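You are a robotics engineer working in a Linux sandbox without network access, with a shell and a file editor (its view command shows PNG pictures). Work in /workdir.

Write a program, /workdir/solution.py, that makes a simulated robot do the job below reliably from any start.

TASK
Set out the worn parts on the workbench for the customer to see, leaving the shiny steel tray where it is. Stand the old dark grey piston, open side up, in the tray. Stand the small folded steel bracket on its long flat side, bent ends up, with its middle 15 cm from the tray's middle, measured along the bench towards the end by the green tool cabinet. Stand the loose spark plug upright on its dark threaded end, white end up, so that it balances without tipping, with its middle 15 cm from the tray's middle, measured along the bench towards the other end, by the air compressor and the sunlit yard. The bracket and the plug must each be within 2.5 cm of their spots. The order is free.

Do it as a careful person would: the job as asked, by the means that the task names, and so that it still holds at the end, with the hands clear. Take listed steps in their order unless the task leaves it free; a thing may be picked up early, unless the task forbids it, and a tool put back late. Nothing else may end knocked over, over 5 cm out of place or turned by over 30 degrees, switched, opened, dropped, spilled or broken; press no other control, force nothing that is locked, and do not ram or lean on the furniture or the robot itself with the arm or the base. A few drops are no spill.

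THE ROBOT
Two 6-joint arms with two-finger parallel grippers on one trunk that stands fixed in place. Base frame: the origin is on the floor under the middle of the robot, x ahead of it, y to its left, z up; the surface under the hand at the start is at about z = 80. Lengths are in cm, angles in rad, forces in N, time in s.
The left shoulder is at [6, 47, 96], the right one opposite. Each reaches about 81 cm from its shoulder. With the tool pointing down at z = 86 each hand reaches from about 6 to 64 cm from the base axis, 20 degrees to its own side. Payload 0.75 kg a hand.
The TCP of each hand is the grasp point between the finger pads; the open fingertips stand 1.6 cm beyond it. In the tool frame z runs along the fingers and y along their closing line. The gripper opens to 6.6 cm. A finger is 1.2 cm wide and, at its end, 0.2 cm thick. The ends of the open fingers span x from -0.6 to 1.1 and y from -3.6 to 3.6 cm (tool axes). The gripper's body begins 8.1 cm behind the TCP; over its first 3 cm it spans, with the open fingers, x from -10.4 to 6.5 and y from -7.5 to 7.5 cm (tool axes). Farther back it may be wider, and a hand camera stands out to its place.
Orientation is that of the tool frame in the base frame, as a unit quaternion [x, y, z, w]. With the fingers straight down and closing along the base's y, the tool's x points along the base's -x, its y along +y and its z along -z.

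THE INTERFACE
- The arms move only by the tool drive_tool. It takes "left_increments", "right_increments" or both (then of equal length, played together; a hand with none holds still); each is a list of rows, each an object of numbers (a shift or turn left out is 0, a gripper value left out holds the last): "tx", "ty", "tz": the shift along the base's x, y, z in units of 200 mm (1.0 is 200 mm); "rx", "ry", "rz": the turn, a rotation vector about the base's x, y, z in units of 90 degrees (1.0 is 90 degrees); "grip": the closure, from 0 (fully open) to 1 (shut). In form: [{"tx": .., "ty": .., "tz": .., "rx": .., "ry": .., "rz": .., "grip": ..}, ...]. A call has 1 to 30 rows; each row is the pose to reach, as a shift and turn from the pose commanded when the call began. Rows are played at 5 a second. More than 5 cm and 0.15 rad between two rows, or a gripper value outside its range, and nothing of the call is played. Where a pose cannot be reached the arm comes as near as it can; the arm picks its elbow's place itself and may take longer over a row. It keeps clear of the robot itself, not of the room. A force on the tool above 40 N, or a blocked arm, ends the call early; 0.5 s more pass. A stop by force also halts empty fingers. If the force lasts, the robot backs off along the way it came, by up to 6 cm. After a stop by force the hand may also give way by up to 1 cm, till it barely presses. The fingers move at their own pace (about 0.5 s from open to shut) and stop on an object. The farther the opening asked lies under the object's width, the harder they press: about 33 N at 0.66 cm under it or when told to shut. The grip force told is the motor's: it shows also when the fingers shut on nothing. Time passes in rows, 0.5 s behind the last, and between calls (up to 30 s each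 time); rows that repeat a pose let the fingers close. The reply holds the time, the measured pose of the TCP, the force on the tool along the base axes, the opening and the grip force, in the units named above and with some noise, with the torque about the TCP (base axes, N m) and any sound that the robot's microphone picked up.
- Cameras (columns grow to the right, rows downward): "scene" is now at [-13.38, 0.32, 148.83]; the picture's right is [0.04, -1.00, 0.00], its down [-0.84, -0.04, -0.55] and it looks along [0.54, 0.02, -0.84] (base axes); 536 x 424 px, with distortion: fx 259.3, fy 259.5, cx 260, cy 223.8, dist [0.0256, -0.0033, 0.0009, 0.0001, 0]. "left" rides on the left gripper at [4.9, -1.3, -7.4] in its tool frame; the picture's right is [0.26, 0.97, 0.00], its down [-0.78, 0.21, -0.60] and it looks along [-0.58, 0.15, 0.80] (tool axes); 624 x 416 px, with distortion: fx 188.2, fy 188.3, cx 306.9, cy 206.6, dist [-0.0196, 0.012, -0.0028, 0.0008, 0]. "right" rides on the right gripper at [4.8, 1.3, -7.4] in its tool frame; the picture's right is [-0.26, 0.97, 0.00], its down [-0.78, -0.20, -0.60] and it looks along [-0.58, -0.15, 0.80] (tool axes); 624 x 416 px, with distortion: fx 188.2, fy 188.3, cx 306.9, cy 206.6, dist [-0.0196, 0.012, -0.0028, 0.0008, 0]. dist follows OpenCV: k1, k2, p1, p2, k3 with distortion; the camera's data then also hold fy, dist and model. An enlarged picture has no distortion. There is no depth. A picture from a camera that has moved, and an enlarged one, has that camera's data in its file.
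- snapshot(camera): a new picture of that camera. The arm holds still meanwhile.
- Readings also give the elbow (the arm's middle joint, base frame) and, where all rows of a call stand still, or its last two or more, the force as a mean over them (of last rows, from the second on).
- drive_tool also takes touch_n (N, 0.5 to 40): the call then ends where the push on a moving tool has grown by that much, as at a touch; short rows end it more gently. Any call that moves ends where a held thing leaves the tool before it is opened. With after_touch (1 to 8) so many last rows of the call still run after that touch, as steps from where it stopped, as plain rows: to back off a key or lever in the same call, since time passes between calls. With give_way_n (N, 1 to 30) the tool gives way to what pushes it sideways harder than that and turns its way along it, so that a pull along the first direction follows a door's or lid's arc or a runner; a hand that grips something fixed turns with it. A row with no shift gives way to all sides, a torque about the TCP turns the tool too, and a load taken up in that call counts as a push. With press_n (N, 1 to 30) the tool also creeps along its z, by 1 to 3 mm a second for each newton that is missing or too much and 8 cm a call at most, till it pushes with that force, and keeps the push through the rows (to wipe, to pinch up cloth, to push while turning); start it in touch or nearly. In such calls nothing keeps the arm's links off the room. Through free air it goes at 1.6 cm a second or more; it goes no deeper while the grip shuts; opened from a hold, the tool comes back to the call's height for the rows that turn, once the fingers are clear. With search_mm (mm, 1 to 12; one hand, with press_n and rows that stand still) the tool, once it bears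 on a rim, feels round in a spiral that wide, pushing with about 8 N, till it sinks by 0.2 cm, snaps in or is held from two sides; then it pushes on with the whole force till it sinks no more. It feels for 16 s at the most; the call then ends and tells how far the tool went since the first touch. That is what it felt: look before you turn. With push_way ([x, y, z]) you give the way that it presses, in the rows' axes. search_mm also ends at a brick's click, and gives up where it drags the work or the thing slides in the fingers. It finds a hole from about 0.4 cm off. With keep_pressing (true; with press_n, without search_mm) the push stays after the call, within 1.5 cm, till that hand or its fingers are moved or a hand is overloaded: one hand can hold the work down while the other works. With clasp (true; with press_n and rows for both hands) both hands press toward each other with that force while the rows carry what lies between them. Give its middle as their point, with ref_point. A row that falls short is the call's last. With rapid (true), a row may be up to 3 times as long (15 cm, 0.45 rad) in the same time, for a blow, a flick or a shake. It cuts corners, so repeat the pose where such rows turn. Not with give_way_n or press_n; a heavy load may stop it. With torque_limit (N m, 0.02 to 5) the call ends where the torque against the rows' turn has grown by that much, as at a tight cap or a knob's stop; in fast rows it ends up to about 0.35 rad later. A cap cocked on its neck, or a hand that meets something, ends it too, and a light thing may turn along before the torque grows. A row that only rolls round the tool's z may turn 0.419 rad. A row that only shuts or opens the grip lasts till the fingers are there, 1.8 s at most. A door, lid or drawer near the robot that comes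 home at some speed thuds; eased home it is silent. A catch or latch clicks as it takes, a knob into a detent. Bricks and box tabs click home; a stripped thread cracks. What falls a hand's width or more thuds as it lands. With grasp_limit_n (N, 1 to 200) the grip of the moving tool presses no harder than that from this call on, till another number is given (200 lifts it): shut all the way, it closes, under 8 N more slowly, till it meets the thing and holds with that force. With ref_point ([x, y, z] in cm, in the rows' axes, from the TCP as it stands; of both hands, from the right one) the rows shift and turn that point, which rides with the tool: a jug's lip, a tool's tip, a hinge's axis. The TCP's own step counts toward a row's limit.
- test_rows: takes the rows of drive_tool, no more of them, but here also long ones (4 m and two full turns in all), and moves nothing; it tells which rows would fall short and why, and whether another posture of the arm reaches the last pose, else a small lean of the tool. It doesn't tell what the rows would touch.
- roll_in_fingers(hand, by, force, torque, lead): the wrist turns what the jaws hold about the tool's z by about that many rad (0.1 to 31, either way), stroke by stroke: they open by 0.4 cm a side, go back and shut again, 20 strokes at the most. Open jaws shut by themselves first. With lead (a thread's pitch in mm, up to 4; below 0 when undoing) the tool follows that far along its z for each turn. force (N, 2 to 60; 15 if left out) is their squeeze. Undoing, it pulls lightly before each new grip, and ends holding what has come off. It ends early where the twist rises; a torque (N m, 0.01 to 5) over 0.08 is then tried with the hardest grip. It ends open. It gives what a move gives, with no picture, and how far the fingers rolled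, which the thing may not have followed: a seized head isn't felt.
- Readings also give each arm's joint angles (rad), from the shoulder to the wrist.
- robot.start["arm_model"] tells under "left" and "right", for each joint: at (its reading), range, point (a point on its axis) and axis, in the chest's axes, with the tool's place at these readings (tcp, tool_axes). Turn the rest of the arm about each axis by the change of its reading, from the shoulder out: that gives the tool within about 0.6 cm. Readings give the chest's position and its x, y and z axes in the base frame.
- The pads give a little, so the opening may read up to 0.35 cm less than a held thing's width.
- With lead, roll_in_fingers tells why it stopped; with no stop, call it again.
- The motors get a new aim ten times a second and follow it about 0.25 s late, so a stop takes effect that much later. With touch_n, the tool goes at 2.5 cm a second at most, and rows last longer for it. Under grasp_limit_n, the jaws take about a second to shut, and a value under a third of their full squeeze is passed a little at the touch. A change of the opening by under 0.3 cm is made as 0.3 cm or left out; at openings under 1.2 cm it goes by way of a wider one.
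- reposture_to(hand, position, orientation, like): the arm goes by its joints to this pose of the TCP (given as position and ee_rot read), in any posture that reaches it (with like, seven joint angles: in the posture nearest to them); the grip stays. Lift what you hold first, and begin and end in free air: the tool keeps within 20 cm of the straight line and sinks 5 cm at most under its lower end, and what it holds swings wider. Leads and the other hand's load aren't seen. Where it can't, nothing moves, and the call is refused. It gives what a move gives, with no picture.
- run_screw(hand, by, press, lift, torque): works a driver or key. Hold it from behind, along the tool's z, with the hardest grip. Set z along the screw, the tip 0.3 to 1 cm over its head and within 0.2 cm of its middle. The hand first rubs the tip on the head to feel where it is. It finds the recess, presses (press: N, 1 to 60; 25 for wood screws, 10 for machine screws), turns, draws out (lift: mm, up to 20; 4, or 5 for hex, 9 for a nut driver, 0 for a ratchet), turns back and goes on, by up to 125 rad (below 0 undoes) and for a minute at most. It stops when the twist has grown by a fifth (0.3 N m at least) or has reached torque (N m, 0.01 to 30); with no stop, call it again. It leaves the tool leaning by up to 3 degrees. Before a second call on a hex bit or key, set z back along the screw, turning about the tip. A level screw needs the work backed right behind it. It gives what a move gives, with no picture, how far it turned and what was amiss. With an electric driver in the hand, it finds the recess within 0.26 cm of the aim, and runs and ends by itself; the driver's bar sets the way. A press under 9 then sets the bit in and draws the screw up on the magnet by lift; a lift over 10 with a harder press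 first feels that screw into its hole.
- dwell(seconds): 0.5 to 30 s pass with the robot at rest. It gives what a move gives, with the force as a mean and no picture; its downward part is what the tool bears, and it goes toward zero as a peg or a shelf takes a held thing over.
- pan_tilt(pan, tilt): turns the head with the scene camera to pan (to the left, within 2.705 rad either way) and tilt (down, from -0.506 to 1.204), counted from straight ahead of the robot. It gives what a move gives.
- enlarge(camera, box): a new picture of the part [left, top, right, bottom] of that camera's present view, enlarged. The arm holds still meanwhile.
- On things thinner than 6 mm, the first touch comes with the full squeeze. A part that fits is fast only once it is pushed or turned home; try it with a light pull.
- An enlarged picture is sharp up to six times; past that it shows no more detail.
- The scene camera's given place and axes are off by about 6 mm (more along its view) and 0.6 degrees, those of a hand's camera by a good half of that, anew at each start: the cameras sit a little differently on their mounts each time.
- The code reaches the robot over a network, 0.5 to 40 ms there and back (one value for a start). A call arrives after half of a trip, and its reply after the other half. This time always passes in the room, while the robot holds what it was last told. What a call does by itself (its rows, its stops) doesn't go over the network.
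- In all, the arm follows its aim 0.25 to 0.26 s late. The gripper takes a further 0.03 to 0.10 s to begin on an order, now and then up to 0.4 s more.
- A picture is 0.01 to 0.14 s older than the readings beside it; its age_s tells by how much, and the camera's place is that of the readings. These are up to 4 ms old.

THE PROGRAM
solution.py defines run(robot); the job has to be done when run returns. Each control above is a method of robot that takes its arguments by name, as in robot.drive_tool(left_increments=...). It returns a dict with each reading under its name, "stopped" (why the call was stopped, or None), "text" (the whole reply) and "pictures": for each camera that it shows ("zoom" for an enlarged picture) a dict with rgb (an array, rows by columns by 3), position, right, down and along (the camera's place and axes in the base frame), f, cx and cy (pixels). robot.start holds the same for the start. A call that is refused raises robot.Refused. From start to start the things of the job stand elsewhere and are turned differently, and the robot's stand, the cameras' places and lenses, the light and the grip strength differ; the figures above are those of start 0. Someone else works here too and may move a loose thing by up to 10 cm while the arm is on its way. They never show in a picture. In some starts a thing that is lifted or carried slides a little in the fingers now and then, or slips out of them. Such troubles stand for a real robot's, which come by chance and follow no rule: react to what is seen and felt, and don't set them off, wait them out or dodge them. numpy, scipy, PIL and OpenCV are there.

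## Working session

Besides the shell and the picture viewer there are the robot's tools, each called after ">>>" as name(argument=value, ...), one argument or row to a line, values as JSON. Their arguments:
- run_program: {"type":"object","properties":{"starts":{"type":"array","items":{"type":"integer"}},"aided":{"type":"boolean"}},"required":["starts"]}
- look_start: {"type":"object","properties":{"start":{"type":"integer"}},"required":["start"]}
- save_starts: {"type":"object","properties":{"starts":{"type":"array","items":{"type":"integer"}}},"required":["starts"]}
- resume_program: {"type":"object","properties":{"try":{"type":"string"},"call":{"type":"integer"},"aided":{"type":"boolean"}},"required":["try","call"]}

Start 0 reads:
time: 0.0
left_position: [33.98, 10.09, 98.63]
left_ee_rot: [0.001, 1.0, 0.005, -0.004]
left_contact_force: [-0.8, 0.9, -1.1]
left_wrist_torque: [-0.03, 0.02, -0.02]
left_grip_width: 6.6
left_grip_force: 0.0
left_joint angles: [0.923, 0.382, 0.0, 1.29, 0.0, 1.484, 0.922]
left_elbow: [16.11, 33.71, 121.62]
right_position: [34.93, -23.09, 108.11]
right_ee_rot: [0.0, 1.0, -0.004, -0.003]
right_contact_force: [-0.4, 0.0, -0.5]
right_wrist_torque: [0.0, -0.01, 0.0]
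right_grip_width: 6.6
right_grip_force: 0.1
right_joint angles: [0.691, 0.063, 0.0, 1.422, -0.002, 1.665, 0.689]
right_elbow: [12.0, -42.01, 125.61]
chest position: [0.0, -0.0, 96.0]
chest axes: [[1.0, -0.0002, 0.0], [0.0002, 1.0, 0.0], [0.0, 0.0, 1.0]]
head pan, tilt: [0.044, 0.995]
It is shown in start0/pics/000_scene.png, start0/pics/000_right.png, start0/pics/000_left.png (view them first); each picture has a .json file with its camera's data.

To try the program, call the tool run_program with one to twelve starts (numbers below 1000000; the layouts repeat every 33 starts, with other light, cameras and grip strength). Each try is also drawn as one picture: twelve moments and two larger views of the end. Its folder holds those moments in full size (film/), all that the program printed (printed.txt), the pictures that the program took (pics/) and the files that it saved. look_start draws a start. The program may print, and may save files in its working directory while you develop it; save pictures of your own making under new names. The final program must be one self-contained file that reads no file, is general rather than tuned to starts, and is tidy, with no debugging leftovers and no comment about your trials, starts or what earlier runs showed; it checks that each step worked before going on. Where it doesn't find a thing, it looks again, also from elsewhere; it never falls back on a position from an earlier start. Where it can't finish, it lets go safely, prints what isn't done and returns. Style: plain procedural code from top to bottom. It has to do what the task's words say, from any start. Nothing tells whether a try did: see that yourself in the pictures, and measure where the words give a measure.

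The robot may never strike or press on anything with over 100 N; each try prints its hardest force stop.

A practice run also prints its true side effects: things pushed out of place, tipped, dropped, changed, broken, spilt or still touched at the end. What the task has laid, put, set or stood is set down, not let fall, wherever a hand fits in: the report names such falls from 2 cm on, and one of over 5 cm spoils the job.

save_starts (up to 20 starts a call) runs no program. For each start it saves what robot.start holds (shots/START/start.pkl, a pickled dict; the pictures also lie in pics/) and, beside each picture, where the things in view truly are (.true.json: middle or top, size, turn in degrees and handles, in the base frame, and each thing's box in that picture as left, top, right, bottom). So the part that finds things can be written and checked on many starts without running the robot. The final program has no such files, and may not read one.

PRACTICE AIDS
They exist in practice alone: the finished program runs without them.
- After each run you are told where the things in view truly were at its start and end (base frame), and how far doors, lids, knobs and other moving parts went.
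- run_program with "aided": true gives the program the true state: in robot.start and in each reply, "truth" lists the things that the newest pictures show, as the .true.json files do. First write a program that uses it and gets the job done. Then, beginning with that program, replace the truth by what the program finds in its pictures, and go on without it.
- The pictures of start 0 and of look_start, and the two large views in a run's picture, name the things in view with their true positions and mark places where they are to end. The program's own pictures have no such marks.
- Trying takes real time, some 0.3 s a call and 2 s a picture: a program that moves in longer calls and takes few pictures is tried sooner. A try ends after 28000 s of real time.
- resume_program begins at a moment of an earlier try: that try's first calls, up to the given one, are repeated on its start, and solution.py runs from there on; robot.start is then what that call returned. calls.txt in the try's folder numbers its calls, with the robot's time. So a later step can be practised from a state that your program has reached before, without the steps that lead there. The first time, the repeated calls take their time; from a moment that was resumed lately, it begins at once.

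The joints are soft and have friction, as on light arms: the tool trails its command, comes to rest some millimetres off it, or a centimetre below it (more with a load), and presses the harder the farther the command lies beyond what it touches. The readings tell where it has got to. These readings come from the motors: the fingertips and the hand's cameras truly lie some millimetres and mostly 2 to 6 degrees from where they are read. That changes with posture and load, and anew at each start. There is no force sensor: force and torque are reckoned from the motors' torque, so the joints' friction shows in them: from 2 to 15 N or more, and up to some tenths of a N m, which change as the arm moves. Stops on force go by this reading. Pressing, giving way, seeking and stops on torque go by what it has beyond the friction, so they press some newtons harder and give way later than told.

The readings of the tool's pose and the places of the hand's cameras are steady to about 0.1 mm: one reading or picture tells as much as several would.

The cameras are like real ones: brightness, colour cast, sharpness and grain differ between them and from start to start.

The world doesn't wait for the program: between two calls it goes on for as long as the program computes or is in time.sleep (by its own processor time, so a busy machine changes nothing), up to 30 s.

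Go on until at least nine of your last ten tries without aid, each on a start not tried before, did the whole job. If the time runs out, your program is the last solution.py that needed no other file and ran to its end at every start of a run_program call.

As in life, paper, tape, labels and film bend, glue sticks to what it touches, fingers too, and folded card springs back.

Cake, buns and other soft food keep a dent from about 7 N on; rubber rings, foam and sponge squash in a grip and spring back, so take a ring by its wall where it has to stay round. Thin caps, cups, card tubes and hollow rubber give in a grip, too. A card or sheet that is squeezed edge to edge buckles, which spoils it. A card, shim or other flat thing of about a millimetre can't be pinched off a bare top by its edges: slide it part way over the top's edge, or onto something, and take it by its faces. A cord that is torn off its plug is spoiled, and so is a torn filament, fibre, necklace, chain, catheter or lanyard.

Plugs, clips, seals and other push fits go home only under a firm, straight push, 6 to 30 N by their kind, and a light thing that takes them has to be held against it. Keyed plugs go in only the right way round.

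```bash
cd /workdir; ls -laR . | head -50; cat start0/pics/*.json; nproc; python3 -c "import cv2, scipy, numpy; print(cv2.__version__, scipy.__version__, numpy.__version__)"; pip list 2>/dev/null
```

```text
.:
total 16
drwxr-xr-x  4 agent agent 4096 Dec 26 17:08 .
drwxr-xr-x 22 root  root  4096 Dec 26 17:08 ..
drwxr-xr-x  2 agent agent 4096 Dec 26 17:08 pics
drwxr-xr-x  3 agent agent 4096 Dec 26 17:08 start0

./pics:
total 8
drwxr-xr-x 2 agent agent 4096 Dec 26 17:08 .
drwxr-xr-x 4 agent agent 4096 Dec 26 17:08 ..

./start0:
total 12
drwxr-xr-x 3 agent agent 4096 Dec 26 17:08 .
drwxr-xr-x 4 agent agent 4096 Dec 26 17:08 ..
drwxr-xr-x 2 agent agent 4096 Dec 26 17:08 pics

./start0/pics:
total 1024
drwxr-xr-x 2 agent agent   4096 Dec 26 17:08 .
drwxr-xr-x 3 agent agent   4096 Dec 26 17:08 ..
-rw-r--r-- 1 agent agent    272 Jan  1  1970 000_left.json
-rw-r--r-- 1 agent agent 370887 Jan  1  1970 000_left.png
-rw-r--r-- 1 agent agent    276 Jan  1  1970 000_right.json
-rw-r--r-- 1 agent agent 339869 Jan  1  1970 000_right.png
-rw-r--r-- 1 agent agent    274 Jan  1  1970 000_scene.json
-rw-r--r-- 1 agent agent 311850 Jan  1  1970 000_scene.png
{"position": [29.17, 8.79, 106.01], "right": [-0.2552, 0.9668, 0.0133], "down": [0.7792, 0.1975, 0.5949], "along": [0.5725, 0.1622, -0.8037], "f": 188.2, "cx": 306.9, "cy": 206.6, "fy": 188.3, "dist": [-0.0196, 0.012, -0.0028, 0.0008, 0], "model": "radial", "age_s": 0.11}{"position": [30.17, -21.79, 115.38], "right": [0.2551, 0.9669, -0.0068], "down": [0.7788, -0.2013, 0.5941], "along": [0.573, -0.1568, -0.8044], "f": 188.2, "cx": 306.9, "cy": 206.6, "fy": 188.3, "dist": [-0.0196, 0.012, -0.0028, 0.0008, 0], "model": "radial", "age_s": 0.099}{"position": [-13.38, 0.32, 148.83], "right": [0.0431, -0.9991, 0.0], "down": [-0.8374, -0.0361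, -0.5453], "along": [0.5448, 0.0235, -0.8382], "f": 259.3, "cx": 260.0, "cy": 223.8, "fy": 259.5, "dist": [0.0256, -0.0033, 0.0009, 0.0001, 0], "model": "radial", "age_s": 0.121}2
4.12.0 1.16.1 2.3.5
```

View /workdir/start0/pics/000_scene.png

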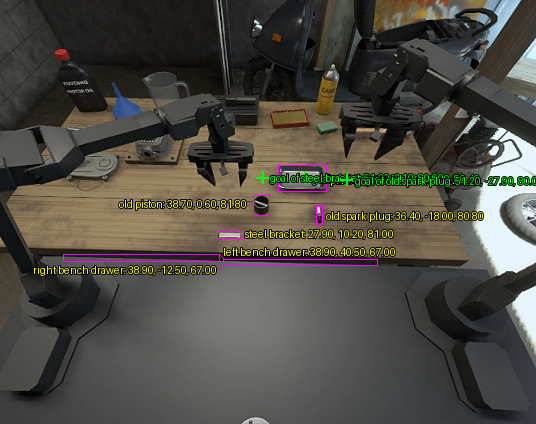

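View /workdir/start0/pics/000_left.png

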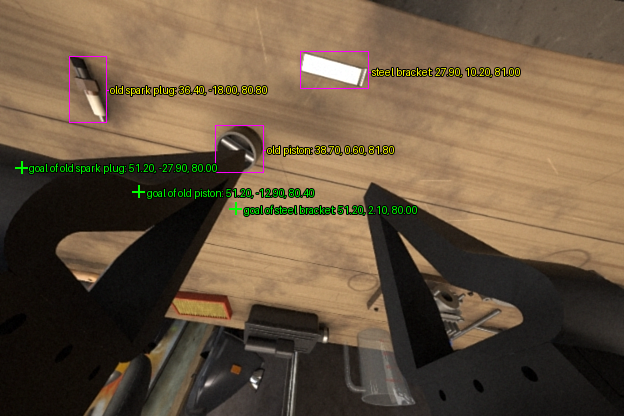

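View /workdir/start0/pics/000_right.png

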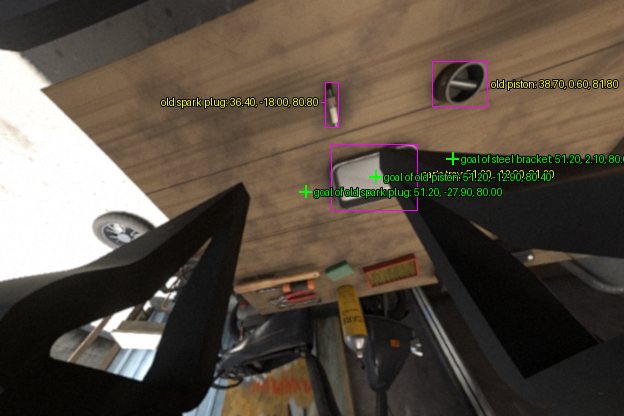

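>>> save_starts(
  starts=[0,1,2,3,4,5,6,7,8,9,10,11,12,13,14,15,16,17,18,19],
)

```text
shots/0: start.pkl, pics/000_scene.true.json, pics/000_right.true.json, pics/000_left.true.json
shots/1: start.pkl, pics/000_scene.true.json, pics/000_right.true.json, pics/000_left.true.json
shots/2: start.pkl, pics/000_scene.true.json, pics/000_right.true.json, pics/000_left.true.json
shots/3: start.pkl, pics/000_scene.true.json, pics/000_right.true.json, pics/000_left.true.json
shots/4: start.pkl, pics/000_scene.true.json, pics/000_right.true.json, pics/000_left.true.json
shots/5: start.pkl, pics/000_scene.true.json, pics/000_right.true.json, pics/000_left.true.json
shots/6: start.pkl, pics/000_scene.true.json, pics/000_right.true.json, pics/000_left.true.json
shots/7: start.pkl, pics/000_scene.true.json, pics/000_right.true.json, pics/000_left.true.json
shots/8: start.pkl, pics/000_scene.true.json, pics/000_right.true.json, pics/000_left.true.json
shots/9: start.pkl, pics/000_scene.true.json, pics/000_right.true.json, pics/000_left.true.json
shots/10: start.pkl, pics/000_scene.true.json, pics/000_right.true.json, pics/000_left.true.json
shots/11: start.pkl, pics/000_scene.true.json, pics/000_right.true.json, pics/000_left.true.json
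shots/12: start.pkl, pics/000_scene.true.json, pics/000_right.true.json, pics/000_left.true.json
shots/13: start.pkl, pics/000_scene.true.json, pics/000_right.true.json, pics/000_left.true.json
shots/14: start.pkl, pics/000_scene.true.json, pics/000_right.true.json, pics/000_left.true.json
shots/15: start.pkl, pics/000_scene.true.json, pics/000_right.true.json, pics/000_left.true.json
shots/16: start.pkl, pics/000_scene.true.json, pics/000_right.true.json, pics/000_left.true.json
shots/17: start.pkl, pics/000_scene.true.json, pics/000_right.true.json, pics/000_left.true.json
shots/18: start.pkl, pics/000_scene.true.json, pics/000_right.true.json, pics/000_left.true.json
shots/19: start.pkl, pics/000_scene.true.json, pics/000_right.true.json, pics/000_left.true.json
```

```bash
cd /workdir; ls -R shots | head -40; cat shots/0/pics/*.true.json
```

```text
shots:
0
1
10
11
12
13
14
15
16
17
18
19
2
3
4
5
6
7
8
9

shots/0:
pics
start.pkl

shots/0/pics:
000_left.json
000_left.png
000_left.true.json
000_right.json
000_right.png
000_right.true.json
000_scene.json
000_scene.png
000_scene.true.json

shots/1:
pics
start.pkl
{"time_s": 0.0, "things": [{"name": "old piston", "centre": [38.7, 0.6, 81.8], "size": [5.3, 5.2, 3.6], "yaw": 66.0, "tilt": 0, "foot_top_z": [80.0, 83.6], "box": [215, 125, 263, 172]}, {"name": "bolt dish", "top": [51.2, -12.9, 80.4], "size": [14.2, 9.2], "yaw": -90.0}, {"name": "steel bracket", "centre": [27.9, 10.2, 81.0], "size": [7.0, 1.8, 2.0], "yaw": -90.0, "tilt": 0, "foot_top_z": [80.0, 82.0], "box": [300, 51, 368, 88]}, {"name": "workbench", "top": [73.0, 12.5, 80.0], "size": [140.0, 50.0], "yaw": -90.0}, {"name": "old spark plug", "centre": [36.4, -18.0, 80.8], "size": [1.8, 1.6, 6.6], "yaw": -90.0, "tilt": 90, "foot_top_z": [79.6, 82.0], "box": [69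, 56, 106, 122]}, {"name": "parts tray", "centre": [51.2, -12.9, 81.2], "size": [16.0, 11.0, 2.5], "yaw": -90.0, "tilt": 0, "foot_top_z": [80.0, 82.5]}, {"name": "right bench drawer", "centre": [38.9, -12.5, 67.0], "handles": [[20.7, -12.5, 69.0]], "moves": "slides", "axis": [-1.0, 0.0, 0.0], "now": 0.0, "shut_open": [0.0, 34.0]}, {"name": "left bench drawer", "centre": [38.9, 40.5, 67.0], "handles": [[20.7, 40.5, 69.0]], "moves": "slides", "axis": [-1.0, 0.0, 0.0], "now": 0.0, "shut_open": [0.0, 34.0]}]}{"time_s": 0.0, "things": [{"name": "old piston", "centre": [38.7, 0.6, 81.8], "size": [5.3, 5.2, 3.6], "yaw": 66.0, "tilt": 0, "foot_top_z": [80.0, 83.6], "box": [432, 61, 487, 106]}, {"name": "bolt dish", "top": [51.2, -12.9, 80.4], "size": [14.2, 9.2], "yaw": -90.0}, {"name": "steel bracket", "centre": [27.9, 10.2, 81.0], "size": [7.0, 1.8, 2.0], "yaw": -90.0, "tilt": 0, "foot_top_z": [80.0, 82.0]}, {"name": "workbench", "top": [73.0, 12.5, 80.0], "size": [140.0, 50.0], "yaw": -90.0}, {"name": "old spark plug", "centre": [36.4, -18.0, 80.8], "size": [1.8, 1.6, 6.6], "yaw": -90.0, "tilt": 90, "foot_top_z": [79.6, 82.0], "box": [325, 82, 338, 127]}, {"name": "parts tray", "centre": [51.2, -12.9, 81.2], "size": [16.0, 11.0, 2.5], "yaw": -90.0, "tilt": 0, "foot_top_z": [80.0, 82.5], "box": [331, 144, 417, 210]}, {"name": "right bench drawer", "centre": [38.9, -12.5, 67.0], "handles": [[20.7, -12.5, 69.0]], "moves": "slides", "axis": [-1.0, 0.0, 0.0], "now": 0.0, "shut_open": [0.0, 34.0]}, {"name": "left bench drawer", "centre": [38.9, 40.5, 67.0], "handles": [[20.7, 40.5, 69.0]], "moves": "slides", "axis": [-1.0, 0.0, 0.0], "now": 0.0, "shut_open": [0.0, 34.0]}]}{"time_s": 0.0, "things": [{"name": "old piston", "centre": [38.7, 0.6, 81.8], "size": [5.3, 5.2, 3.6], "yaw":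 66.0, "tilt": 0, "foot_top_z": [80.0, 83.6], "box": [253, 195, 269, 215]}, {"name": "bolt dish", "top": [51.2, -12.9, 80.4], "size": [14.2, 9.2], "yaw": -90.0}, {"name": "steel bracket", "centre": [27.9, 10.2, 81.0], "size": [7.0, 1.8, 2.0], "yaw": -90.0, "tilt": 0, "foot_top_z": [80.0, 82.0], "box": [217, 230, 241, 238]}, {"name": "workbench", "top": [73.0, 12.5, 80.0], "size": [140.0, 50.0], "yaw": -90.0}, {"name": "old spark plug", "centre": [36.4, -18.0, 80.8], "size": [1.8, 1.6, 6.6], "yaw": -90.0, "tilt": 90, "foot_top_z": [79.6, 82.0], "box": [316, 205, 322, 224]}, {"name": "parts tray", "centre": [51.2, -12.9, 81.2], "size": [16.0, 11.0, 2.5], "yaw": -90.0, "tilt": 0, "foot_top_z": [80.0, 82.5], "box": [278, 165, 326, 191]}, {"name": "right bench drawer", "centre": [38.9, -12.5, 67.0], "handles": [[20.7, -12.5, 69.0]], "moves": "slides", "axis": [-1.0, 0.0, 0.0], "now": 0.0, "shut_open": [0.0, 34.0], "box": [223, 259, 377, 265]}, {"name": "left bench drawer", "centre": [38.9, 40.5, 67.0], "handles": [[20.7, 40.5, 69.0]], "moves": "slides", "axis": [-1.0, 0.0, 0.0], "now": 0.0, "shut_open": [0.0, 34.0], "box": [63, 254, 219, 261]}]}
```

>>> save_starts(
  starts=[20,21,22,23,24,25,26,27,28,29,30,31,32],
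)

```text
shots/20: start.pkl, pics/000_scene.true.json, pics/000_right.true.json, pics/000_left.true.json
shots/21: start.pkl, pics/000_scene.true.json, pics/000_right.true.json, pics/000_left.true.json
shots/22: start.pkl, pics/000_scene.true.json, pics/000_right.true.json, pics/000_left.true.json
shots/23: start.pkl, pics/000_scene.true.json, pics/000_right.true.json, pics/000_left.true.json
shots/24: start.pkl, pics/000_scene.true.json, pics/000_right.true.json, pics/000_left.true.json
shots/25: start.pkl, pics/000_scene.true.json, pics/000_right.true.json, pics/000_left.true.json
shots/26: start.pkl, pics/000_scene.true.json, pics/000_right.true.json, pics/000_left.true.json
shots/27: start.pkl, pics/000_scene.true.json, pics/000_right.true.json, pics/000_left.true.json
shots/28: start.pkl, pics/000_scene.true.json, pics/000_right.true.json, pics/000_left.true.json
shots/29: start.pkl, pics/000_scene.true.json, pics/000_right.true.json, pics/000_left.true.json
shots/30: start.pkl, pics/000_scene.true.json, pics/000_right.true.json, pics/000_left.true.json
shots/31: start.pkl, pics/000_scene.true.json, pics/000_right.true.json, pics/000_left.true.json
shots/32: start.pkl, pics/000_scene.true.json, pics/000_right.true.json, pics/000_left.true.json
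```

```bash
cd /workdir; cat > summ.py <<'E'
import json,pickle,glob
for s in range(33):
    try: t=json.load(open(f'shots/{s}/pics/000_scene.true.json'))
    except: continue
    d={x['name']:x for x in t['things']}
    print(s, ' | '.join(f"{n}:{d[n].get('centre',d[n].get('top'))} {d[n].get('size')} y{d[n].get('yaw')} t{d[n].get('tilt')}" for n in ['old piston','steel bracket','old spark plug','parts tray','workbench'] if n in d), [n for n in d if n not in ['old piston','steel bracket','old spark plug','parts tray','workbench','bolt dish','right bench drawer','left bench drawer']])
s=pickle.load(open('shots/0/start.pkl','rb'))
for k,v in s.items():
    if k=='pictures':
        for c in v: print(c,{a:(b if a!='rgb' else b.shape) for a,b in v[c].items()})
    else: print(k,v)
E
python3 summ.py
```

```text
0 old piston:[38.7, 0.6, 81.8] [5.3, 5.2, 3.6] y66.0 t0 | steel bracket:[27.9, 10.2, 81.0] [7.0, 1.8, 2.0] y-90.0 t0 | old spark plug:[36.4, -18.0, 80.8] [1.8, 1.6, 6.6] y-90.0 t90 | parts tray:[51.2, -12.9, 81.2] [16.0, 11.0, 2.5] y-90.0 t0 | workbench:[73.0, 12.5, 80.0] [140.0, 50.0] y-90.0 tNone []
1 old piston:[31.3, 6.2, 81.8] [5.3, 5.2, 3.6] y171.0 t0 | steel bracket:[37.0, 8.5, 81.0] [7.0, 1.8, 2.0] y-90.0 t0 | old spark plug:[41.4, -13.0, 80.8] [1.8, 1.6, 6.6] y-90.0 t90 | parts tray:[55.0, 2.4, 81.2] [16.0, 11.0, 2.5] y-90.0 t0 | workbench:[78.0, 17.5, 80.0] [140.0, 50.0] y-90.0 tNone []
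2 old piston:[44.0, 8.1, 81.8] [5.3, 5.2, 3.6] y87.0 t0 | steel bracket:[24.4, 11.4, 81.0] [7.0, 1.8, 2.0] y-90.0 t0 | old spark plug:[36.4, -13.0, 80.8] [1.8, 1.6, 6.6] y-90.0 t90 | parts tray:[52.6, -10.4, 81.2] [16.0, 11.0, 2.5] y-90.0 t0 | workbench:[73.0, 17.5, 80.0] [140.0, 50.0] y-90.0 tNone []
3 old piston:[31.0, 0.9, 81.8] [5.3, 5.2, 3.6] y-86.0 t0 | steel bracket:[29.3, 17.5, 81.0] [7.0, 1.8, 2.0] y-90.0 t0 | old spark plug:[36.4, -8.0, 80.8] [1.8, 1.6, 6.6] y-90.0 t90 | parts tray:[60.5, 4.0, 81.2] [16.0, 11.0, 2.5] y-90.0 t0 | workbench:[73.0, 22.5, 80.0] [140.0, 50.0] y-90.0 tNone ['spark plug']
4 old piston:[45.3, 5.0, 81.8] [5.3, 5.2, 3.6] y85.0 t0 | steel bracket:[36.8, 11.3, 81.0] [7.0, 1.8, 2.0] y-90.0 t0 | old spark plug:[36.4, -13.0, 80.8] [1.8, 1.6, 6.6] y-90.0 t90 | parts tray:[57.2, -10.8, 81.2] [16.0, 11.0, 2.5] y-90.0 t0 | workbench:[73.0, 17.5, 80.0] [140.0, 50.0] y-90.0 tNone []
5 old piston:[26.0, -14.8, 81.8] [5.3, 5.2, 3.6] y105.0 t0 | steel bracket:[40.5, 17.2, 81.0] [7.0, 1.8, 2.0] y-90.0 t0 | old spark plug:[36.4, -18.0, 80.8] [1.8, 1.6, 6.6] y-90.0 t90 | parts tray:[50.2, -6.7, 81.2] [16.0, 11.0, 2.5] y-90.0 t0 | workbench:[73.0, 12.5, 80.0] [140.0, 50.0] y-90.0 tNone []
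6 old piston:[38.6, -7.8, 81.8] [5.3, 5.2, 3.6] y4.0 t0 | steel bracket:[29.4, 13.5, 81.0] [7.0, 1.8, 2.0] y-90.0 t0 | old spark plug:[41.4, -13.0, 80.8] [1.8, 1.6, 6.6] y-90.0 t90 | parts tray:[57.9, 5.6, 81.2] [16.0, 11.0, 2.5] y-90.0 t0 | workbench:[78.0, 17.5, 80.0] [140.0, 50.0] y-90.0 tNone []
7 old piston:[47.0, -11.9, 81.8] [5.3, 5.2, 3.6] y-153.0 t0 | steel bracket:[36.4, 8.3, 81.0] [7.0, 1.8, 2.0] y-90.0 t0 | old spark plug:[36.4, -23.0, 80.8] [1.8, 1.6, 6.6] y-90.0 t90 | parts tray:[61.5, -9.5, 81.2] [16.0, 11.0, 2.5] y-90.0 t0 | workbench:[73.0, 7.5, 80.0] [140.0, 50.0] y-90.0 tNone ['scouring pad']
8 old piston:[27.5, 12.0, 81.8] [5.3, 5.2, 3.6] y-98.0 t0 | steel bracket:[39.8, 15.2, 81.0] [7.0, 1.8, 2.0] y-90.0 t0 | old spark plug:[36.4, -13.0, 80.8] [1.8, 1.6, 6.6] y-90.0 t90 | parts tray:[48.0, 5.0, 81.2] [16.0, 11.0, 2.5] y-90.0 t0 | workbench:[73.0, 17.5, 80.0] [140.0, 50.0] y-90.0 tNone ['spark plug']
9 old piston:[33.2, -5.6, 81.8] [5.3, 5.2, 3.6] y-25.0 t0 | steel bracket:[32.3, 4.7, 81.0] [7.0, 1.8, 2.0] y-90.0 t0 | old spark plug:[41.4, -18.0, 80.8] [1.8, 1.6, 6.6] y-90.0 t90 | parts tray:[53.0, -13.8, 81.2] [16.0, 11.0, 2.5] y-90.0 t0 | workbench:[78.0, 12.5, 80.0] [140.0, 50.0] y-90.0 tNone []
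10 old piston:[34.2, 0.0, 81.8] [5.3, 5.2, 3.6] y-116.0 t0 | steel bracket:[43.8, 8.7, 81.0] [7.0, 1.8, 2.0] y-90.0 t0 | old spark plug:[41.4, -8.0, 80.8] [1.8, 1.6, 6.6] y-90.0 t90 | parts tray:[53.8, -1.7, 81.2] [16.0, 11.0, 2.5] y-90.0 t0 | workbench:[78.0, 22.5, 80.0] [140.0, 50.0] y-90.0 tNone []
11 old piston:[34.0, 3.9, 81.8] [5.3, 5.2, 3.6] y-2.0 t0 | steel bracket:[37.1, 20.4, 81.0] [7.0, 1.8, 2.0] y-90.0 t0 | old spark plug:[36.4, -13.0, 80.8] [1.8, 1.6, 6.6] y-90.0 t90 | parts tray:[49.3, -11.3, 81.2] [16.0, 11.0, 2.5] y-90.0 t0 | workbench:[73.0, 17.5, 80.0] [140.0, 50.0] y-90.0 tNone []
12 old piston:[36.5, -3.3, 81.8] [5.3, 5.2, 3.6] y2.0 t0 | steel bracket:[37.3, 25.5, 81.0] [7.0, 1.8, 2.0] y-90.0 t0 | old spark plug:[36.4, -13.0, 80.8] [1.8, 1.6, 6.6] y-90.0 t90 | parts tray:[54.9, 5.2, 81.2] [16.0, 11.0, 2.5] y-90.0 t0 | workbench:[73.0, 17.5, 80.0] [140.0, 50.0] y-90.0 tNone []
13 old piston:[30.9, 4.5, 81.8] [5.3, 5.2, 3.6] y78.0 t0 | steel bracket:[33.2, 24.3, 81.0] [7.0, 1.8, 2.0] y-90.0 t0 | old spark plug:[36.4, -13.0, 80.8] [1.8, 1.6, 6.6] y-90.0 t90 | parts tray:[50.1, 3.2, 81.2] [16.0, 11.0, 2.5] y-90.0 t0 | workbench:[73.0, 17.5, 80.0] [140.0, 50.0] y-90.0 tNone []
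14 old piston:[28.0, 13.1, 81.8] [5.3, 5.2, 3.6] y76.0 t0 | steel bracket:[39.2, 0.1, 81.0] [7.0, 1.8, 2.0] y-90.0 t0 | old spark plug:[36.4, -13.0, 80.8] [1.8, 1.6, 6.6] y-90.0 t90 | parts tray:[55.9, -6.1, 81.2] [16.0, 11.0, 2.5] y-90.0 t0 | workbench:[73.0, 17.5, 80.0] [140.0, 50.0] y-90.0 tNone []
15 old piston:[40.9, -6.4, 81.8] [5.3, 5.2, 3.6] y144.0 t0 | steel bracket:[28.2, 0.8, 81.0] [7.0, 1.8, 2.0] y-90.0 t0 | old spark plug:[36.4, -13.0, 80.8] [1.8, 1.6, 6.6] y-90.0 t90 | parts tray:[59.3, -5.4, 81.2] [16.0, 11.0, 2.5] y-90.0 t0 | workbench:[73.0, 17.5, 80.0] [140.0, 50.0] y-90.0 tNone []
16 old piston:[37.4, -10.6, 81.8] [5.3, 5.2, 3.6] y-146.0 t0 | steel bracket:[45.2, 3.8, 81.0] [7.0, 1.8, 2.0] y-90.0 t0 | old spark plug:[41.4, -18.0, 80.8] [1.8, 1.6, 6.6] y-90.0 t90 | parts tray:[59.0, -1.9, 81.2] [16.0, 11.0, 2.5] y-90.0 t0 | workbench:[78.0, 12.5, 80.0] [140.0, 50.0] y-90.0 tNone []
17 old piston:[35.6, 3.1, 81.8] [5.3, 5.2, 3.6] y-137.0 t0 | steel bracket:[28.7, 21.3, 81.0] [7.0, 1.8, 2.0] y-90.0 t0 | old spark plug:[36.4, -13.0, 80.8] [1.8, 1.6, 6.6] y-90.0 t90 | parts tray:[56.8, 2.5, 81.2] [16.0, 11.0, 2.5] y-90.0 t0 | workbench:[73.0, 17.5, 80.0] [140.0, 50.0] y-90.0 tNone ['spark plug']
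18 old piston:[39.9, -6.7, 81.8] [5.3, 5.2, 3.6] y-153.0 t0 | steel bracket:[40.2, 9.4, 81.0] [7.0, 1.8, 2.0] y-90.0 t0 | old spark plug:[36.4, -18.0, 80.8] [1.8, 1.6, 6.6] y-90.0 t90 | parts tray:[63.2, -5.5, 81.2] [16.0, 11.0, 2.5] y-90.0 t0 | workbench:[73.0, 12.5, 80.0] [140.0, 50.0] y-90.0 tNone []
19 old piston:[30.0, 4.2, 81.8] [5.3, 5.2, 3.6] y-135.0 t0 | steel bracket:[39.5, 22.2, 81.0] [7.0, 1.8, 2.0] y-90.0 t0 | old spark plug:[36.4, -13.0, 80.8] [1.8, 1.6, 6.6] y-90.0 t90 | parts tray:[61.6, -4.3, 81.2] [16.0, 11.0, 2.5] y-90.0 t0 | workbench:[73.0, 17.5, 80.0] [140.0, 50.0] y-90.0 tNone []
20 old piston:[26.6, -11.9, 81.8] [5.3, 5.2, 3.6] y-55.0 t0 | steel bracket:[30.7, 17.6, 81.0] [7.0, 1.8, 2.0] y-90.0 t0 | old spark plug:[36.4, -18.0, 80.8] [1.8, 1.6, 6.6] y-90.0 t90 | parts tray:[51.5, -9.3, 81.2] [16.0, 11.0, 2.5] y-90.0 t0 | workbench:[73.0, 12.5, 80.0] [140.0, 50.0] y-90.0 tNone []
21 old piston:[26.0, -4.7, 81.8] [5.3, 5.2, 3.6] y-50.0 t0 | steel bracket:[33.7, 18.4, 81.0] [7.0, 1.8, 2.0] y-90.0 t0 | old spark plug:[36.4, -18.0, 80.8] [1.8, 1.6, 6.6] y-90.0 t90 | parts tray:[54.6, -9.8, 81.2] [16.0, 11.0, 2.5] y-90.0 t0 | workbench:[73.0, 12.5, 80.0] [140.0, 50.0] y-90.0 tNone []
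22 old piston:[42.6, 1.0, 81.8] [5.3, 5.2, 3.6] y123.0 t0 | steel bracket:[35.1, 15.2, 81.0] [7.0, 1.8, 2.0] y-90.0 t0 | old spark plug:[36.4, -13.0, 80.8] [1.8, 1.6, 6.6] y-90.0 t90 | parts tray:[54.5, -7.4, 81.2] [16.0, 11.0, 2.5] y-90.0 t0 | workbench:[73.0, 17.5, 80.0] [140.0, 50.0] y-90.0 tNone ['scouring pad', 'wire brush']
23 old piston:[30.6, 8.7, 81.8] [5.3, 5.2, 3.6] y116.0 t0 | steel bracket:[43.3, 6.5, 81.0] [7.0, 1.8, 2.0] y-90.0 t0 | old spark plug:[36.4, -18.0, 80.8] [1.8, 1.6, 6.6] y-90.0 t90 | parts tray:[56.5, -7.0, 81.2] [16.0, 11.0, 2.5] y-90.0 t0 | workbench:[73.0, 12.5, 80.0] [140.0, 50.0] y-90.0 tNone ['spark plug']
24 old piston:[32.9, 12.5, 81.8] [5.3, 5.2, 3.6] y107.0 t0 | steel bracket:[34.1, 21.7, 81.0] [7.0, 1.8, 2.0] y-90.0 t0 | old spark plug:[36.4, -8.0, 80.8] [1.8, 1.6, 6.6] y-90.0 t90 | parts tray:[63.1, 5.8, 81.2] [16.0, 11.0, 2.5] y-90.0 t0 | workbench:[73.0, 22.5, 80.0] [140.0, 50.0] y-90.0 tNone ['spark plug']
25 old piston:[32.9, 7.8, 81.8] [5.3, 5.2, 3.6] y-167.0 t0 | steel bracket:[39.3, -1.2, 81.0] [7.0, 1.8, 2.0] y-90.0 t0 | old spark plug:[36.4, -18.0, 80.8] [1.8, 1.6, 6.6] y-90.0 t90 | parts tray:[57.9, -8.9, 81.2] [16.0, 11.0, 2.5] y-90.0 t0 | workbench:[73.0, 12.5, 80.0] [140.0, 50.0] y-90.0 tNone []
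26 old piston:[29.6, -1.9, 81.8] [5.3, 5.2, 3.6] y-120.0 t0 | steel bracket:[36.4, 15.1, 81.0] [7.0, 1.8, 2.0] y-90.0 t0 | old spark plug:[36.4, -18.0, 80.8] [1.8, 1.6, 6.6] y-90.0 t90 | parts tray:[60.7, 2.0, 81.2] [16.0, 11.0, 2.5] y-90.0 t0 | workbench:[73.0, 12.5, 80.0] [140.0, 50.0] y-90.0 tNone []
27 old piston:[27.2, -12.4, 81.8] [5.3, 5.2, 3.6] y-150.0 t0 | steel bracket:[34.7, 14.0, 81.0] [7.0, 1.8, 2.0] y-90.0 t0 | old spark plug:[36.4, -18.0, 80.8] [1.8, 1.6, 6.6] y-90.0 t90 | parts tray:[52.0, -15.4, 81.2] [16.0, 11.0, 2.5] y-90.0 t0 | workbench:[73.0, 12.5, 80.0] [140.0, 50.0] y-90.0 tNone []
28 old piston:[24.7, 0.6, 81.8] [5.3, 5.2, 3.6] y50.0 t0 | steel bracket:[25.5, 12.0, 81.0] [7.0, 1.8, 2.0] y-90.0 t0 | old spark plug:[36.4, -13.0, 80.8] [1.8, 1.6, 6.6] y-90.0 t90 | parts tray:[58.8, 1.8, 81.2] [16.0, 11.0, 2.5] y-90.0 t0 | workbench:[73.0, 17.5, 80.0] [140.0, 50.0] y-90.0 tNone []
29 old piston:[25.4, -3.3, 81.8] [5.3, 5.2, 3.6] y-164.0 t0 | steel bracket:[24.8, 10.9, 81.0] [7.0, 1.8, 2.0] y-90.0 t0 | old spark plug:[36.4, -13.0, 80.8] [1.8, 1.6, 6.6] y-90.0 t90 | parts tray:[51.0, -5.8, 81.2] [16.0, 11.0, 2.5] y-90.0 t0 | workbench:[73.0, 17.5, 80.0] [140.0, 50.0] y-90.0 tNone []
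30 old piston:[39.0, -4.7, 81.8] [5.3, 5.2, 3.6] y9.0 t0 | steel bracket:[41.7, 5.4, 81.0] [7.0, 1.8, 2.0] y-90.0 t0 | old spark plug:[36.4, -13.0, 80.8] [1.8, 1.6, 6.6] y-90.0 t90 | parts tray:[56.6, -3.8, 81.2] [16.0, 11.0, 2.5] y-90.0 t0 | workbench:[73.0, 17.5, 80.0] [140.0, 50.0] y-90.0 tNone []
31 old piston:[28.9, -3.3, 81.8] [5.3, 5.2, 3.6] y152.0 t0 | steel bracket:[39.7, -1.8, 81.0] [7.0, 1.8, 2.0] y-90.0 t0 | old spark plug:[36.4, -18.0, 80.8] [1.8, 1.6, 6.6] y-90.0 t90 | parts tray:[56.9, -9.1, 81.2] [16.0, 11.0, 2.5] y-90.0 t0 | workbench:[73.0, 12.5, 80.0] [140.0, 50.0] y-90.0 tNone []
32 old piston:[38.0, -4.8, 81.8] [5.3, 5.2, 3.6] y-166.0 t0 | steel bracket:[25.7, 10.9, 81.0] [7.0, 1.8, 2.0] y-90.0 t0 | old spark plug:[36.4, -13.0, 80.8] [1.8, 1.6, 6.6] y-90.0 t90 | parts tray:[48.8, 2.7, 81.2] [16.0, 11.0, 2.5] y-90.0 t0 | workbench:[73.0, 17.5, 80.0] [140.0, 50.0] y-90.0 tNone []
stopped None
text time: 0.0
left_position: [33.98, 10.09, 98.63]
left_ee_rot: [0.001, 1.0, 0.005, -0.004]
left_contact_force: [-0.8, 0.9, -1.1]
left_wrist_torque: [-0.03, 0.02, -0.02]
left_grip_width: 6.6
left_grip_force: 0.0
left_joint angles: [0.923, 0.382, 0.0, 1.29, 0.0, 1.484, 0.922]
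left_elbow: [16.11, 33.71, 121.62]
right_position: [34.93, -23.09, 108.11]
right_ee_rot: [0.0, 1.0, -0.004, -0.003]
right_contact_force: [-0.4, 0.0, -0.5]
right_wrist_torque: [0.0, -0.01, 0.0]
right_grip_width: 6.6
right_grip_force: 0.1
right_joint angles: [0.691, 0.063, 0.0, 1.422, -0.002, 1.665, 0.689]
right_elbow: [12.0, -42.01, 125.61]
chest position: [0.0, -0.0, 96.0]
chest axes: [[1.0, -0.0002, 0.0], [0.0002, 1.0, 0.0], [0.0, 0.0, 1.0]]
head pan, tilt: [0.044, 0.995]
time 0.0
left_position [33.98, 10.09, 98.63]
left_ee_rot [0.001, 1.0, 0.005, -0.004]
left_contact_force [-0.8, 0.9, -1.1]
left_wrist_torque [-0.03, 0.02, -0.02]
left_grip_width 6.6
left_grip_force 0.0
left_joint angles [0.923, 0.382, 0.0, 1.29, 0.0, 1.484, 0.922]
left_elbow [16.11, 33.71, 121.62]
right_position [34.93, -23.09, 108.11]
right_ee_rot [0.0, 1.0, -0.004, -0.003]
right_contact_force [-0.4, 0.0, -0.5]
right_wrist_torque [0.0, -0.01, 0.0]
right_grip_width 6.6
right_grip_force 0.1
right_joint angles [0.691, 0.063, 0.0, 1.422, -0.002, 1.665, 0.689]
right_elbow [12.0, -42.01, 125.61]
chest position [0.0, -0.0, 96.0]
chest axes [[1.0, -0.0002, 0.0], [0.0002, 1.0, 0.0], [0.0, 0.0, 1.0]]
head pan, tilt [0.044, 0.995]
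scene {'position': array([-13.38,   0.32, 148.83]), 'right': array([ 0.0431, -0.9991,  0.    ]), 'down': array([-0.8374, -0.0361, -0.5453]), 'along': array([ 0.5448,  0.0235, -0.8382]), 'f': 259.3, 'cx': 260.0, 'cy': 223.8, 'fy': 259.5, 'dist': array([ 0.0256, -0.0033,  0.0009,  0.0001,  0.    ]), 'model': 'radial', 'age_s': 0.121, 'rgb': (424, 536, 3)}
right {'position': array([ 30.17, -21.79, 115.38]), 'right': array([ 0.2551,  0.9669, -0.0068]), 'down': array([ 0.7788, -0.2013,  0.5941]), 'along': array([ 0.573 , -0.1568, -0.8044]), 'f': 188.2, 'cx': 306.9, 'cy': 206.6, 'fy': 188.3, 'dist': array([-0.0196,  0.012 , -0.0028,  0.0008,  0.    ]), 'model': 'radial', 'age_s': 0.099, 'rgb': (416, 624, 3)}
left {'position': array([ 29.17,   8.79, 106.01]), 'right': array([-0.2552,  0.9668,  0.0133]), 'down': array([0.7792, 0.1975, 0.5949]), 'along': array([ 0.5725,  0.1622, -0.8037]), 'f': 188.2, 'cx': 306.9, 'cy': 206.6, 'fy': 188.3, 'dist': array([-0.0196,  0.012 , -0.0028,  0.0008,  0.    ]), 'model': 'radial', 'age_s': 0.11, 'rgb': (416, 624, 3)}
arm_model {'left': {'at': [0.9231, 0.38223, 0.0, 1.28962, -0.00087, 1.48283, 0.92136], 'range': [[-3.05433, 3.05433], [-1.81514, 1.22173], [0.0, 0.0], [0.03491, 3.10669], [-3.05433, 3.05433], [-1.8326, 2.19911], [-3.05433, 3.05433]], 'point': [[6.0, 47.0, -4.8], [6.0, 47.0, 0.0], [6.0, 47.0, 0.0], [16.08, 33.67, 25.61], [28.09, 17.8, 23.6], [34.09, 9.87, 22.59], [34.02, 9.98, 12.12]], 'axis': [[0.0, 0.0, -1.0], [0.7975, 0.6033, 0.0], [0.0, 0.0, 0.0], [0.7975, 0.6033, 0.0], [-0.6003, 0.7934, 0.1008], [0.7975, 0.6033, 0.0009], [0.0072, -0.011, 0.9999]], 'slides': [False, False, False, False, False, False, False], 'tcp': [33.96, 10.09, 2.62], 'tool_axes': [[-1.0, 0.001, 0.0064], [0.001, 0.9999, 0.0109], [-0.0064, 0.011, -0.9999]]},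 'right': {'at': [0.69115, 0.06318, 0.0, 1.42314, -0.00122, 1.6647, 0.68941], 'range': [[-3.05433, 3.05433], [-1.81514, 1.22173], [0.0, 0.0], [0.03491, 3.10669], [-3.05433, 3.05433], [-1.8326, 2.19911], [-3.05433, 3.05433]], 'point': [[6.0, -47.0, -4.81], [6.0, -47.0, 0.0], [6.0, -47.0, 0.0], [12.04, -42.0, 29.56], [27.39, -29.3, 31.25], [35.07, -22.95, 32.09], [35.0, -23.02, 21.62]], 'axis': [[0.0, 0.0, 1.0], [-0.6375, 0.7705, 0.0], [0.0, 0.0, 0.0], [-0.6375, 0.7705, 0.0], [0.7677, 0.6352, 0.0844], [-0.6374, 0.7705, -0.0012], [-0.0065, -0.0069, -1.0]], 'slides': [False, False, False, False, False, False, False], 'tcp': [34.95, -23.08, 12.12], 'tool_axes': [[-1.0, -0.0008, 0.0057], [-0.0009, 1.0, -0.0069], [-0.0057, -0.0069, -1.0]]}}
```

```bash
cd /workdir; cat > mont.py <<'E'
import pickle,cv2,numpy as np,sys
def mont(ims,cols):
    h,w=ims[0].shape[:2]
    while len(ims)%cols: ims.append(np.zeros_like(ims[0]))
    return np.vstack([np.hstack(ims[i:i+cols]) for i in range(0,len(ims),cols)])
if __name__=='__main__':
  for name,rng in (('a',range(0,12)),('b',range(12,24)),('c',range(24,33))):
    ims=[]
    for s in rng:
        d=pickle.load(open(f'shots/{s}/start.pkl','rb'))
        im=d['pictures']['scene']['rgb'][30:300,:,::-1].copy()
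        cv2.putText(im,str(s),(5,20),0,0.7,(0,255,0),2)
        ims.append(im)
    cv2.imwrite(f'pics/m_{name}.png',mont(ims,3))
E
python3 mont.py; python3 -c "
import pickle
for s in range(33):
    d=pickle.load(open(f'/workdir/shots/{s}/start.pkl','rb'))
    p=d['pictures']
    print(s,d['left_position'],d['right_position'],d['head pan, tilt'],p['scene']['position'],p['scene']['f'],p['scene']['rgb'].shape,p['left']['f'],p['left']['cx'],p['right']['f'],p['left']['rgb'].shape, d['left_grip_width'])
"
```

```text
0 [33.98, 10.09, 98.63] [34.93, -23.09, 108.11] [0.044, 0.995] [-13.38   0.32 148.83] 259.3 (424, 536, 3) 188.2 306.9 188.2 (416, 624, 3) 6.6
1 [30.48, 18.1, 109.42] [37.36, -18.82, 101.03] [0.201, 0.747] [-12.14   1.73 150.82] 210.9 (424, 536, 3) 188.2 306.9 188.2 (416, 624, 3) 6.6
2 [33.65, 10.91, 98.66] [35.76, -21.76, 104.12] [-0.093, 0.983] [-13.33  -0.68 148.92] 261.3 (424, 536, 3) 188.2 306.9 188.2 (416, 624, 3) 6.61
3 [41.76, 26.85, 101.07] [33.37, -11.87, 103.0] [-0.283, 0.812] [-12.62  -2.34 150.27] 276.9 (424, 536, 3) 188.2 306.9 188.2 (416, 624, 3) 6.59
4 [34.22, 9.18, 104.24] [31.57, -16.11, 109.73] [-0.452, 0.897] [-13.57  -3.45 149.57] 241.4 (424, 536, 3) 188.2 306.9 188.2 (416, 624, 3) 6.6
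5 [34.36, 8.72, 98.56] [37.21, -19.15, 102.75] [0.073, 0.89] [-12.75   0.58 149.62] 284.7 (424, 536, 3) 188.2 306.9 188.2 (416, 624, 3) 6.59
6 [32.96, 12.98, 105.6] [26.47, -11.87, 107.51] [-0.185, 0.965] [-13.32  -1.38 149.04] 212.8 (424, 536, 3) 188.2 306.9 188.2 (416, 624, 3) 6.59
7 [33.69, 10.98, 101.66] [41.97, -31.59, 102.87] [-0.237, 0.833] [-12.64  -1.95 150.09] 267.1 (424, 536, 3) 188.2 306.9 188.2 (416, 624, 3) 6.61
8 [36.46, 20.53, 102.79] [33.91, -10.16, 101.45] [-0.11, 0.949] [-13.13  -0.83 149.17] 263.3 (424, 536, 3) 188.2 306.9 188.2 (416, 624, 3) 6.6
9 [34.38, 8.51, 102.96] [38.31, -32.69, 103.12] [-0.094, 0.972] [-13.26  -0.7  148.99] 266.8 (424, 536, 3) 188.2 306.9 188.2 (416, 624, 3) 6.6
10 [32.43, 14.14, 100.92] [33.46, -11.58, 98.66] [-0.187, 1.035] [-13.79  -1.31 148.53] 231.8 (424, 536, 3) 188.2 306.9 188.2 (416, 624, 3) 6.6
11 [34.22, 9.25, 98.61] [32.3, -14.56, 101.3] [-0.159, 0.85] [-12.61  -1.3  149.95] 258.1 (424, 536, 3) 188.2 306.9 188.2 (416, 624, 3) 6.61
12 [31.57, 16.07, 106.9] [27.53, -9.2, 106.68] [-0.14, 0.962] [-13.24  -1.05 149.07] 237.6 (424, 536, 3) 188.2 306.9 188.2 (416, 624, 3) 6.61
13 [32.31, 14.51, 101.39] [34.52, -7.77, 98.58] [-0.246, 0.864] [-12.82  -1.97 149.83] 286.1 (424, 536, 3) 188.2 306.9 188.2 (416, 624, 3) 6.61
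14 [33.72, 10.9, 104.79] [36.35, -20.68, 100.77] [-0.098, 0.944] [-13.09  -0.74 149.2 ] 212.6 (424, 536, 3) 188.2 306.9 188.2 (416, 624, 3) 6.59
15 [34.08, 9.67, 98.68] [37.97, -26.53, 103.23] [-0.188, 0.735] [-12.06  -1.65 150.93] 263.8 (424, 536, 3) 188.2 306.9 188.2 (416, 624, 3) 6.6
16 [33.55, 11.31, 103.75] [30.93, -17.32, 107.08] [0.244, 0.817] [-12.57   2.03 150.22] 219.4 (424, 536, 3) 188.2 306.9 188.2 (416, 624, 3) 6.6
17 [39.09, 24.82, 104.03] [33.94, -9.93, 98.71] [-0.157, 0.923] [-13.01  -1.21 149.36] 249.9 (424, 536, 3) 188.2 306.9 188.2 (416, 624, 3) 6.6
18 [32.88, 13.26, 104.61] [31.67, -15.87, 108.59] [-0.251, 0.913] [-13.1   -1.94 149.44] 223.3 (424, 536, 3) 188.2 306.9 188.2 (416, 624, 3) 6.6
19 [32.73, 13.62, 105.8] [33.36, -11.95, 102.92] [-0.367, 1.087] [-14.47  -2.39 148.18] 217.1 (424, 536, 3) 188.2 306.9 188.2 (416, 624, 3) 6.59
20 [34.68, 6.93, 98.61] [37.2, -19.04, 101.12] [-0.126, 0.897] [-12.82  -0.99 149.58] 288.5 (424, 536, 3) 188.2 306.9 188.2 (416, 624, 3) 6.61
21 [28.44, 5.66, 104.38] [30.15, -18.62, 108.38] [-0.204, 0.784] [-12.32  -1.74 150.5 ] 283.6 (424, 536, 3) 188.2 306.9 188.2 (416, 624, 3) 6.59
22 [33.37, 11.98, 104.91] [40.81, -19.77, 98.67] [-0.267, 0.859] [-12.83  -2.16 149.88] 249.8 (424, 536, 3) 188.2 306.9 188.2 (416, 624, 3) 6.6
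23 [33.07, 12.77, 104.71] [35.15, -22.67, 101.94] [-0.297, 0.838] [-12.79  -2.42 150.05] 279.8 (424, 536, 3) 188.2 306.9 188.2 (416, 624, 3) 6.61
24 [41.41, 23.93, 100.84] [33.66, -10.77, 101.06] [0.007, 0.81] [-1.2280e+01  7.0000e-02  1.5027e+02] 214.7 (424, 536, 3) 188.2 306.9 188.2 (416, 624, 3) 6.59
25 [34.83, 6.46, 98.6] [35.99, -21.29, 104.98] [0.119, 0.834] [-12.47   0.99 150.08] 268.8 (424, 536, 3) 188.2 306.9 188.2 (416, 624, 3) 6.61
26 [32.45, 14.2, 101.76] [26.78, -11.12, 106.77] [0.091, 0.853] [-12.55   0.74 149.92] 210.1 (424, 536, 3) 188.2 306.9 188.2 (416, 624, 3) 6.6
27 [28.55, 5.49, 107.23] [35.52, -22.14, 102.45] [-0.337, 0.902] [-13.24  -2.6  149.52] 232.1 (424, 536, 3) 188.2 306.9 188.2 (416, 624, 3) 6.6
28 [33.32, 12.06, 103.96] [38.18, -16.99, 98.7] [-0.422, 1.009] [-14.11  -2.95 148.72] 216.4 (424, 536, 3) 188.2 306.9 188.2 (416, 624, 3) 6.61
29 [32.63, 13.88, 105.89] [36.04, -21.29, 102.6] [-0.323, 0.89] [-13.14  -2.54 149.62] 258.0 (424, 536, 3) 188.2 306.9 188.2 (416, 624, 3) 6.61
30 [32.31, 14.57, 103.52] [32.25, -14.56, 104.27] [-0.129, 0.977] [-13.32  -0.95 148.95] 245.2 (424, 536, 3) 188.2 306.9 188.2 (416, 624, 3) 6.59
31 [33.78, 10.66, 101.49] [30.6, -17.82, 111.77] [-0.304, 1.03] [-13.94  -2.11 148.57] 261.9 (424, 536, 3) 188.2 306.9 188.2 (416, 624, 3) 6.6
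32 [31.87, 15.41, 105.87] [32.82, -13.25, 98.7] [-0.29, 1.012] [-13.65  -2.1  148.43] 283.4 (424, 536, 3) 188.2 306.9 188.2 (416, 624, 3) 6.61
```

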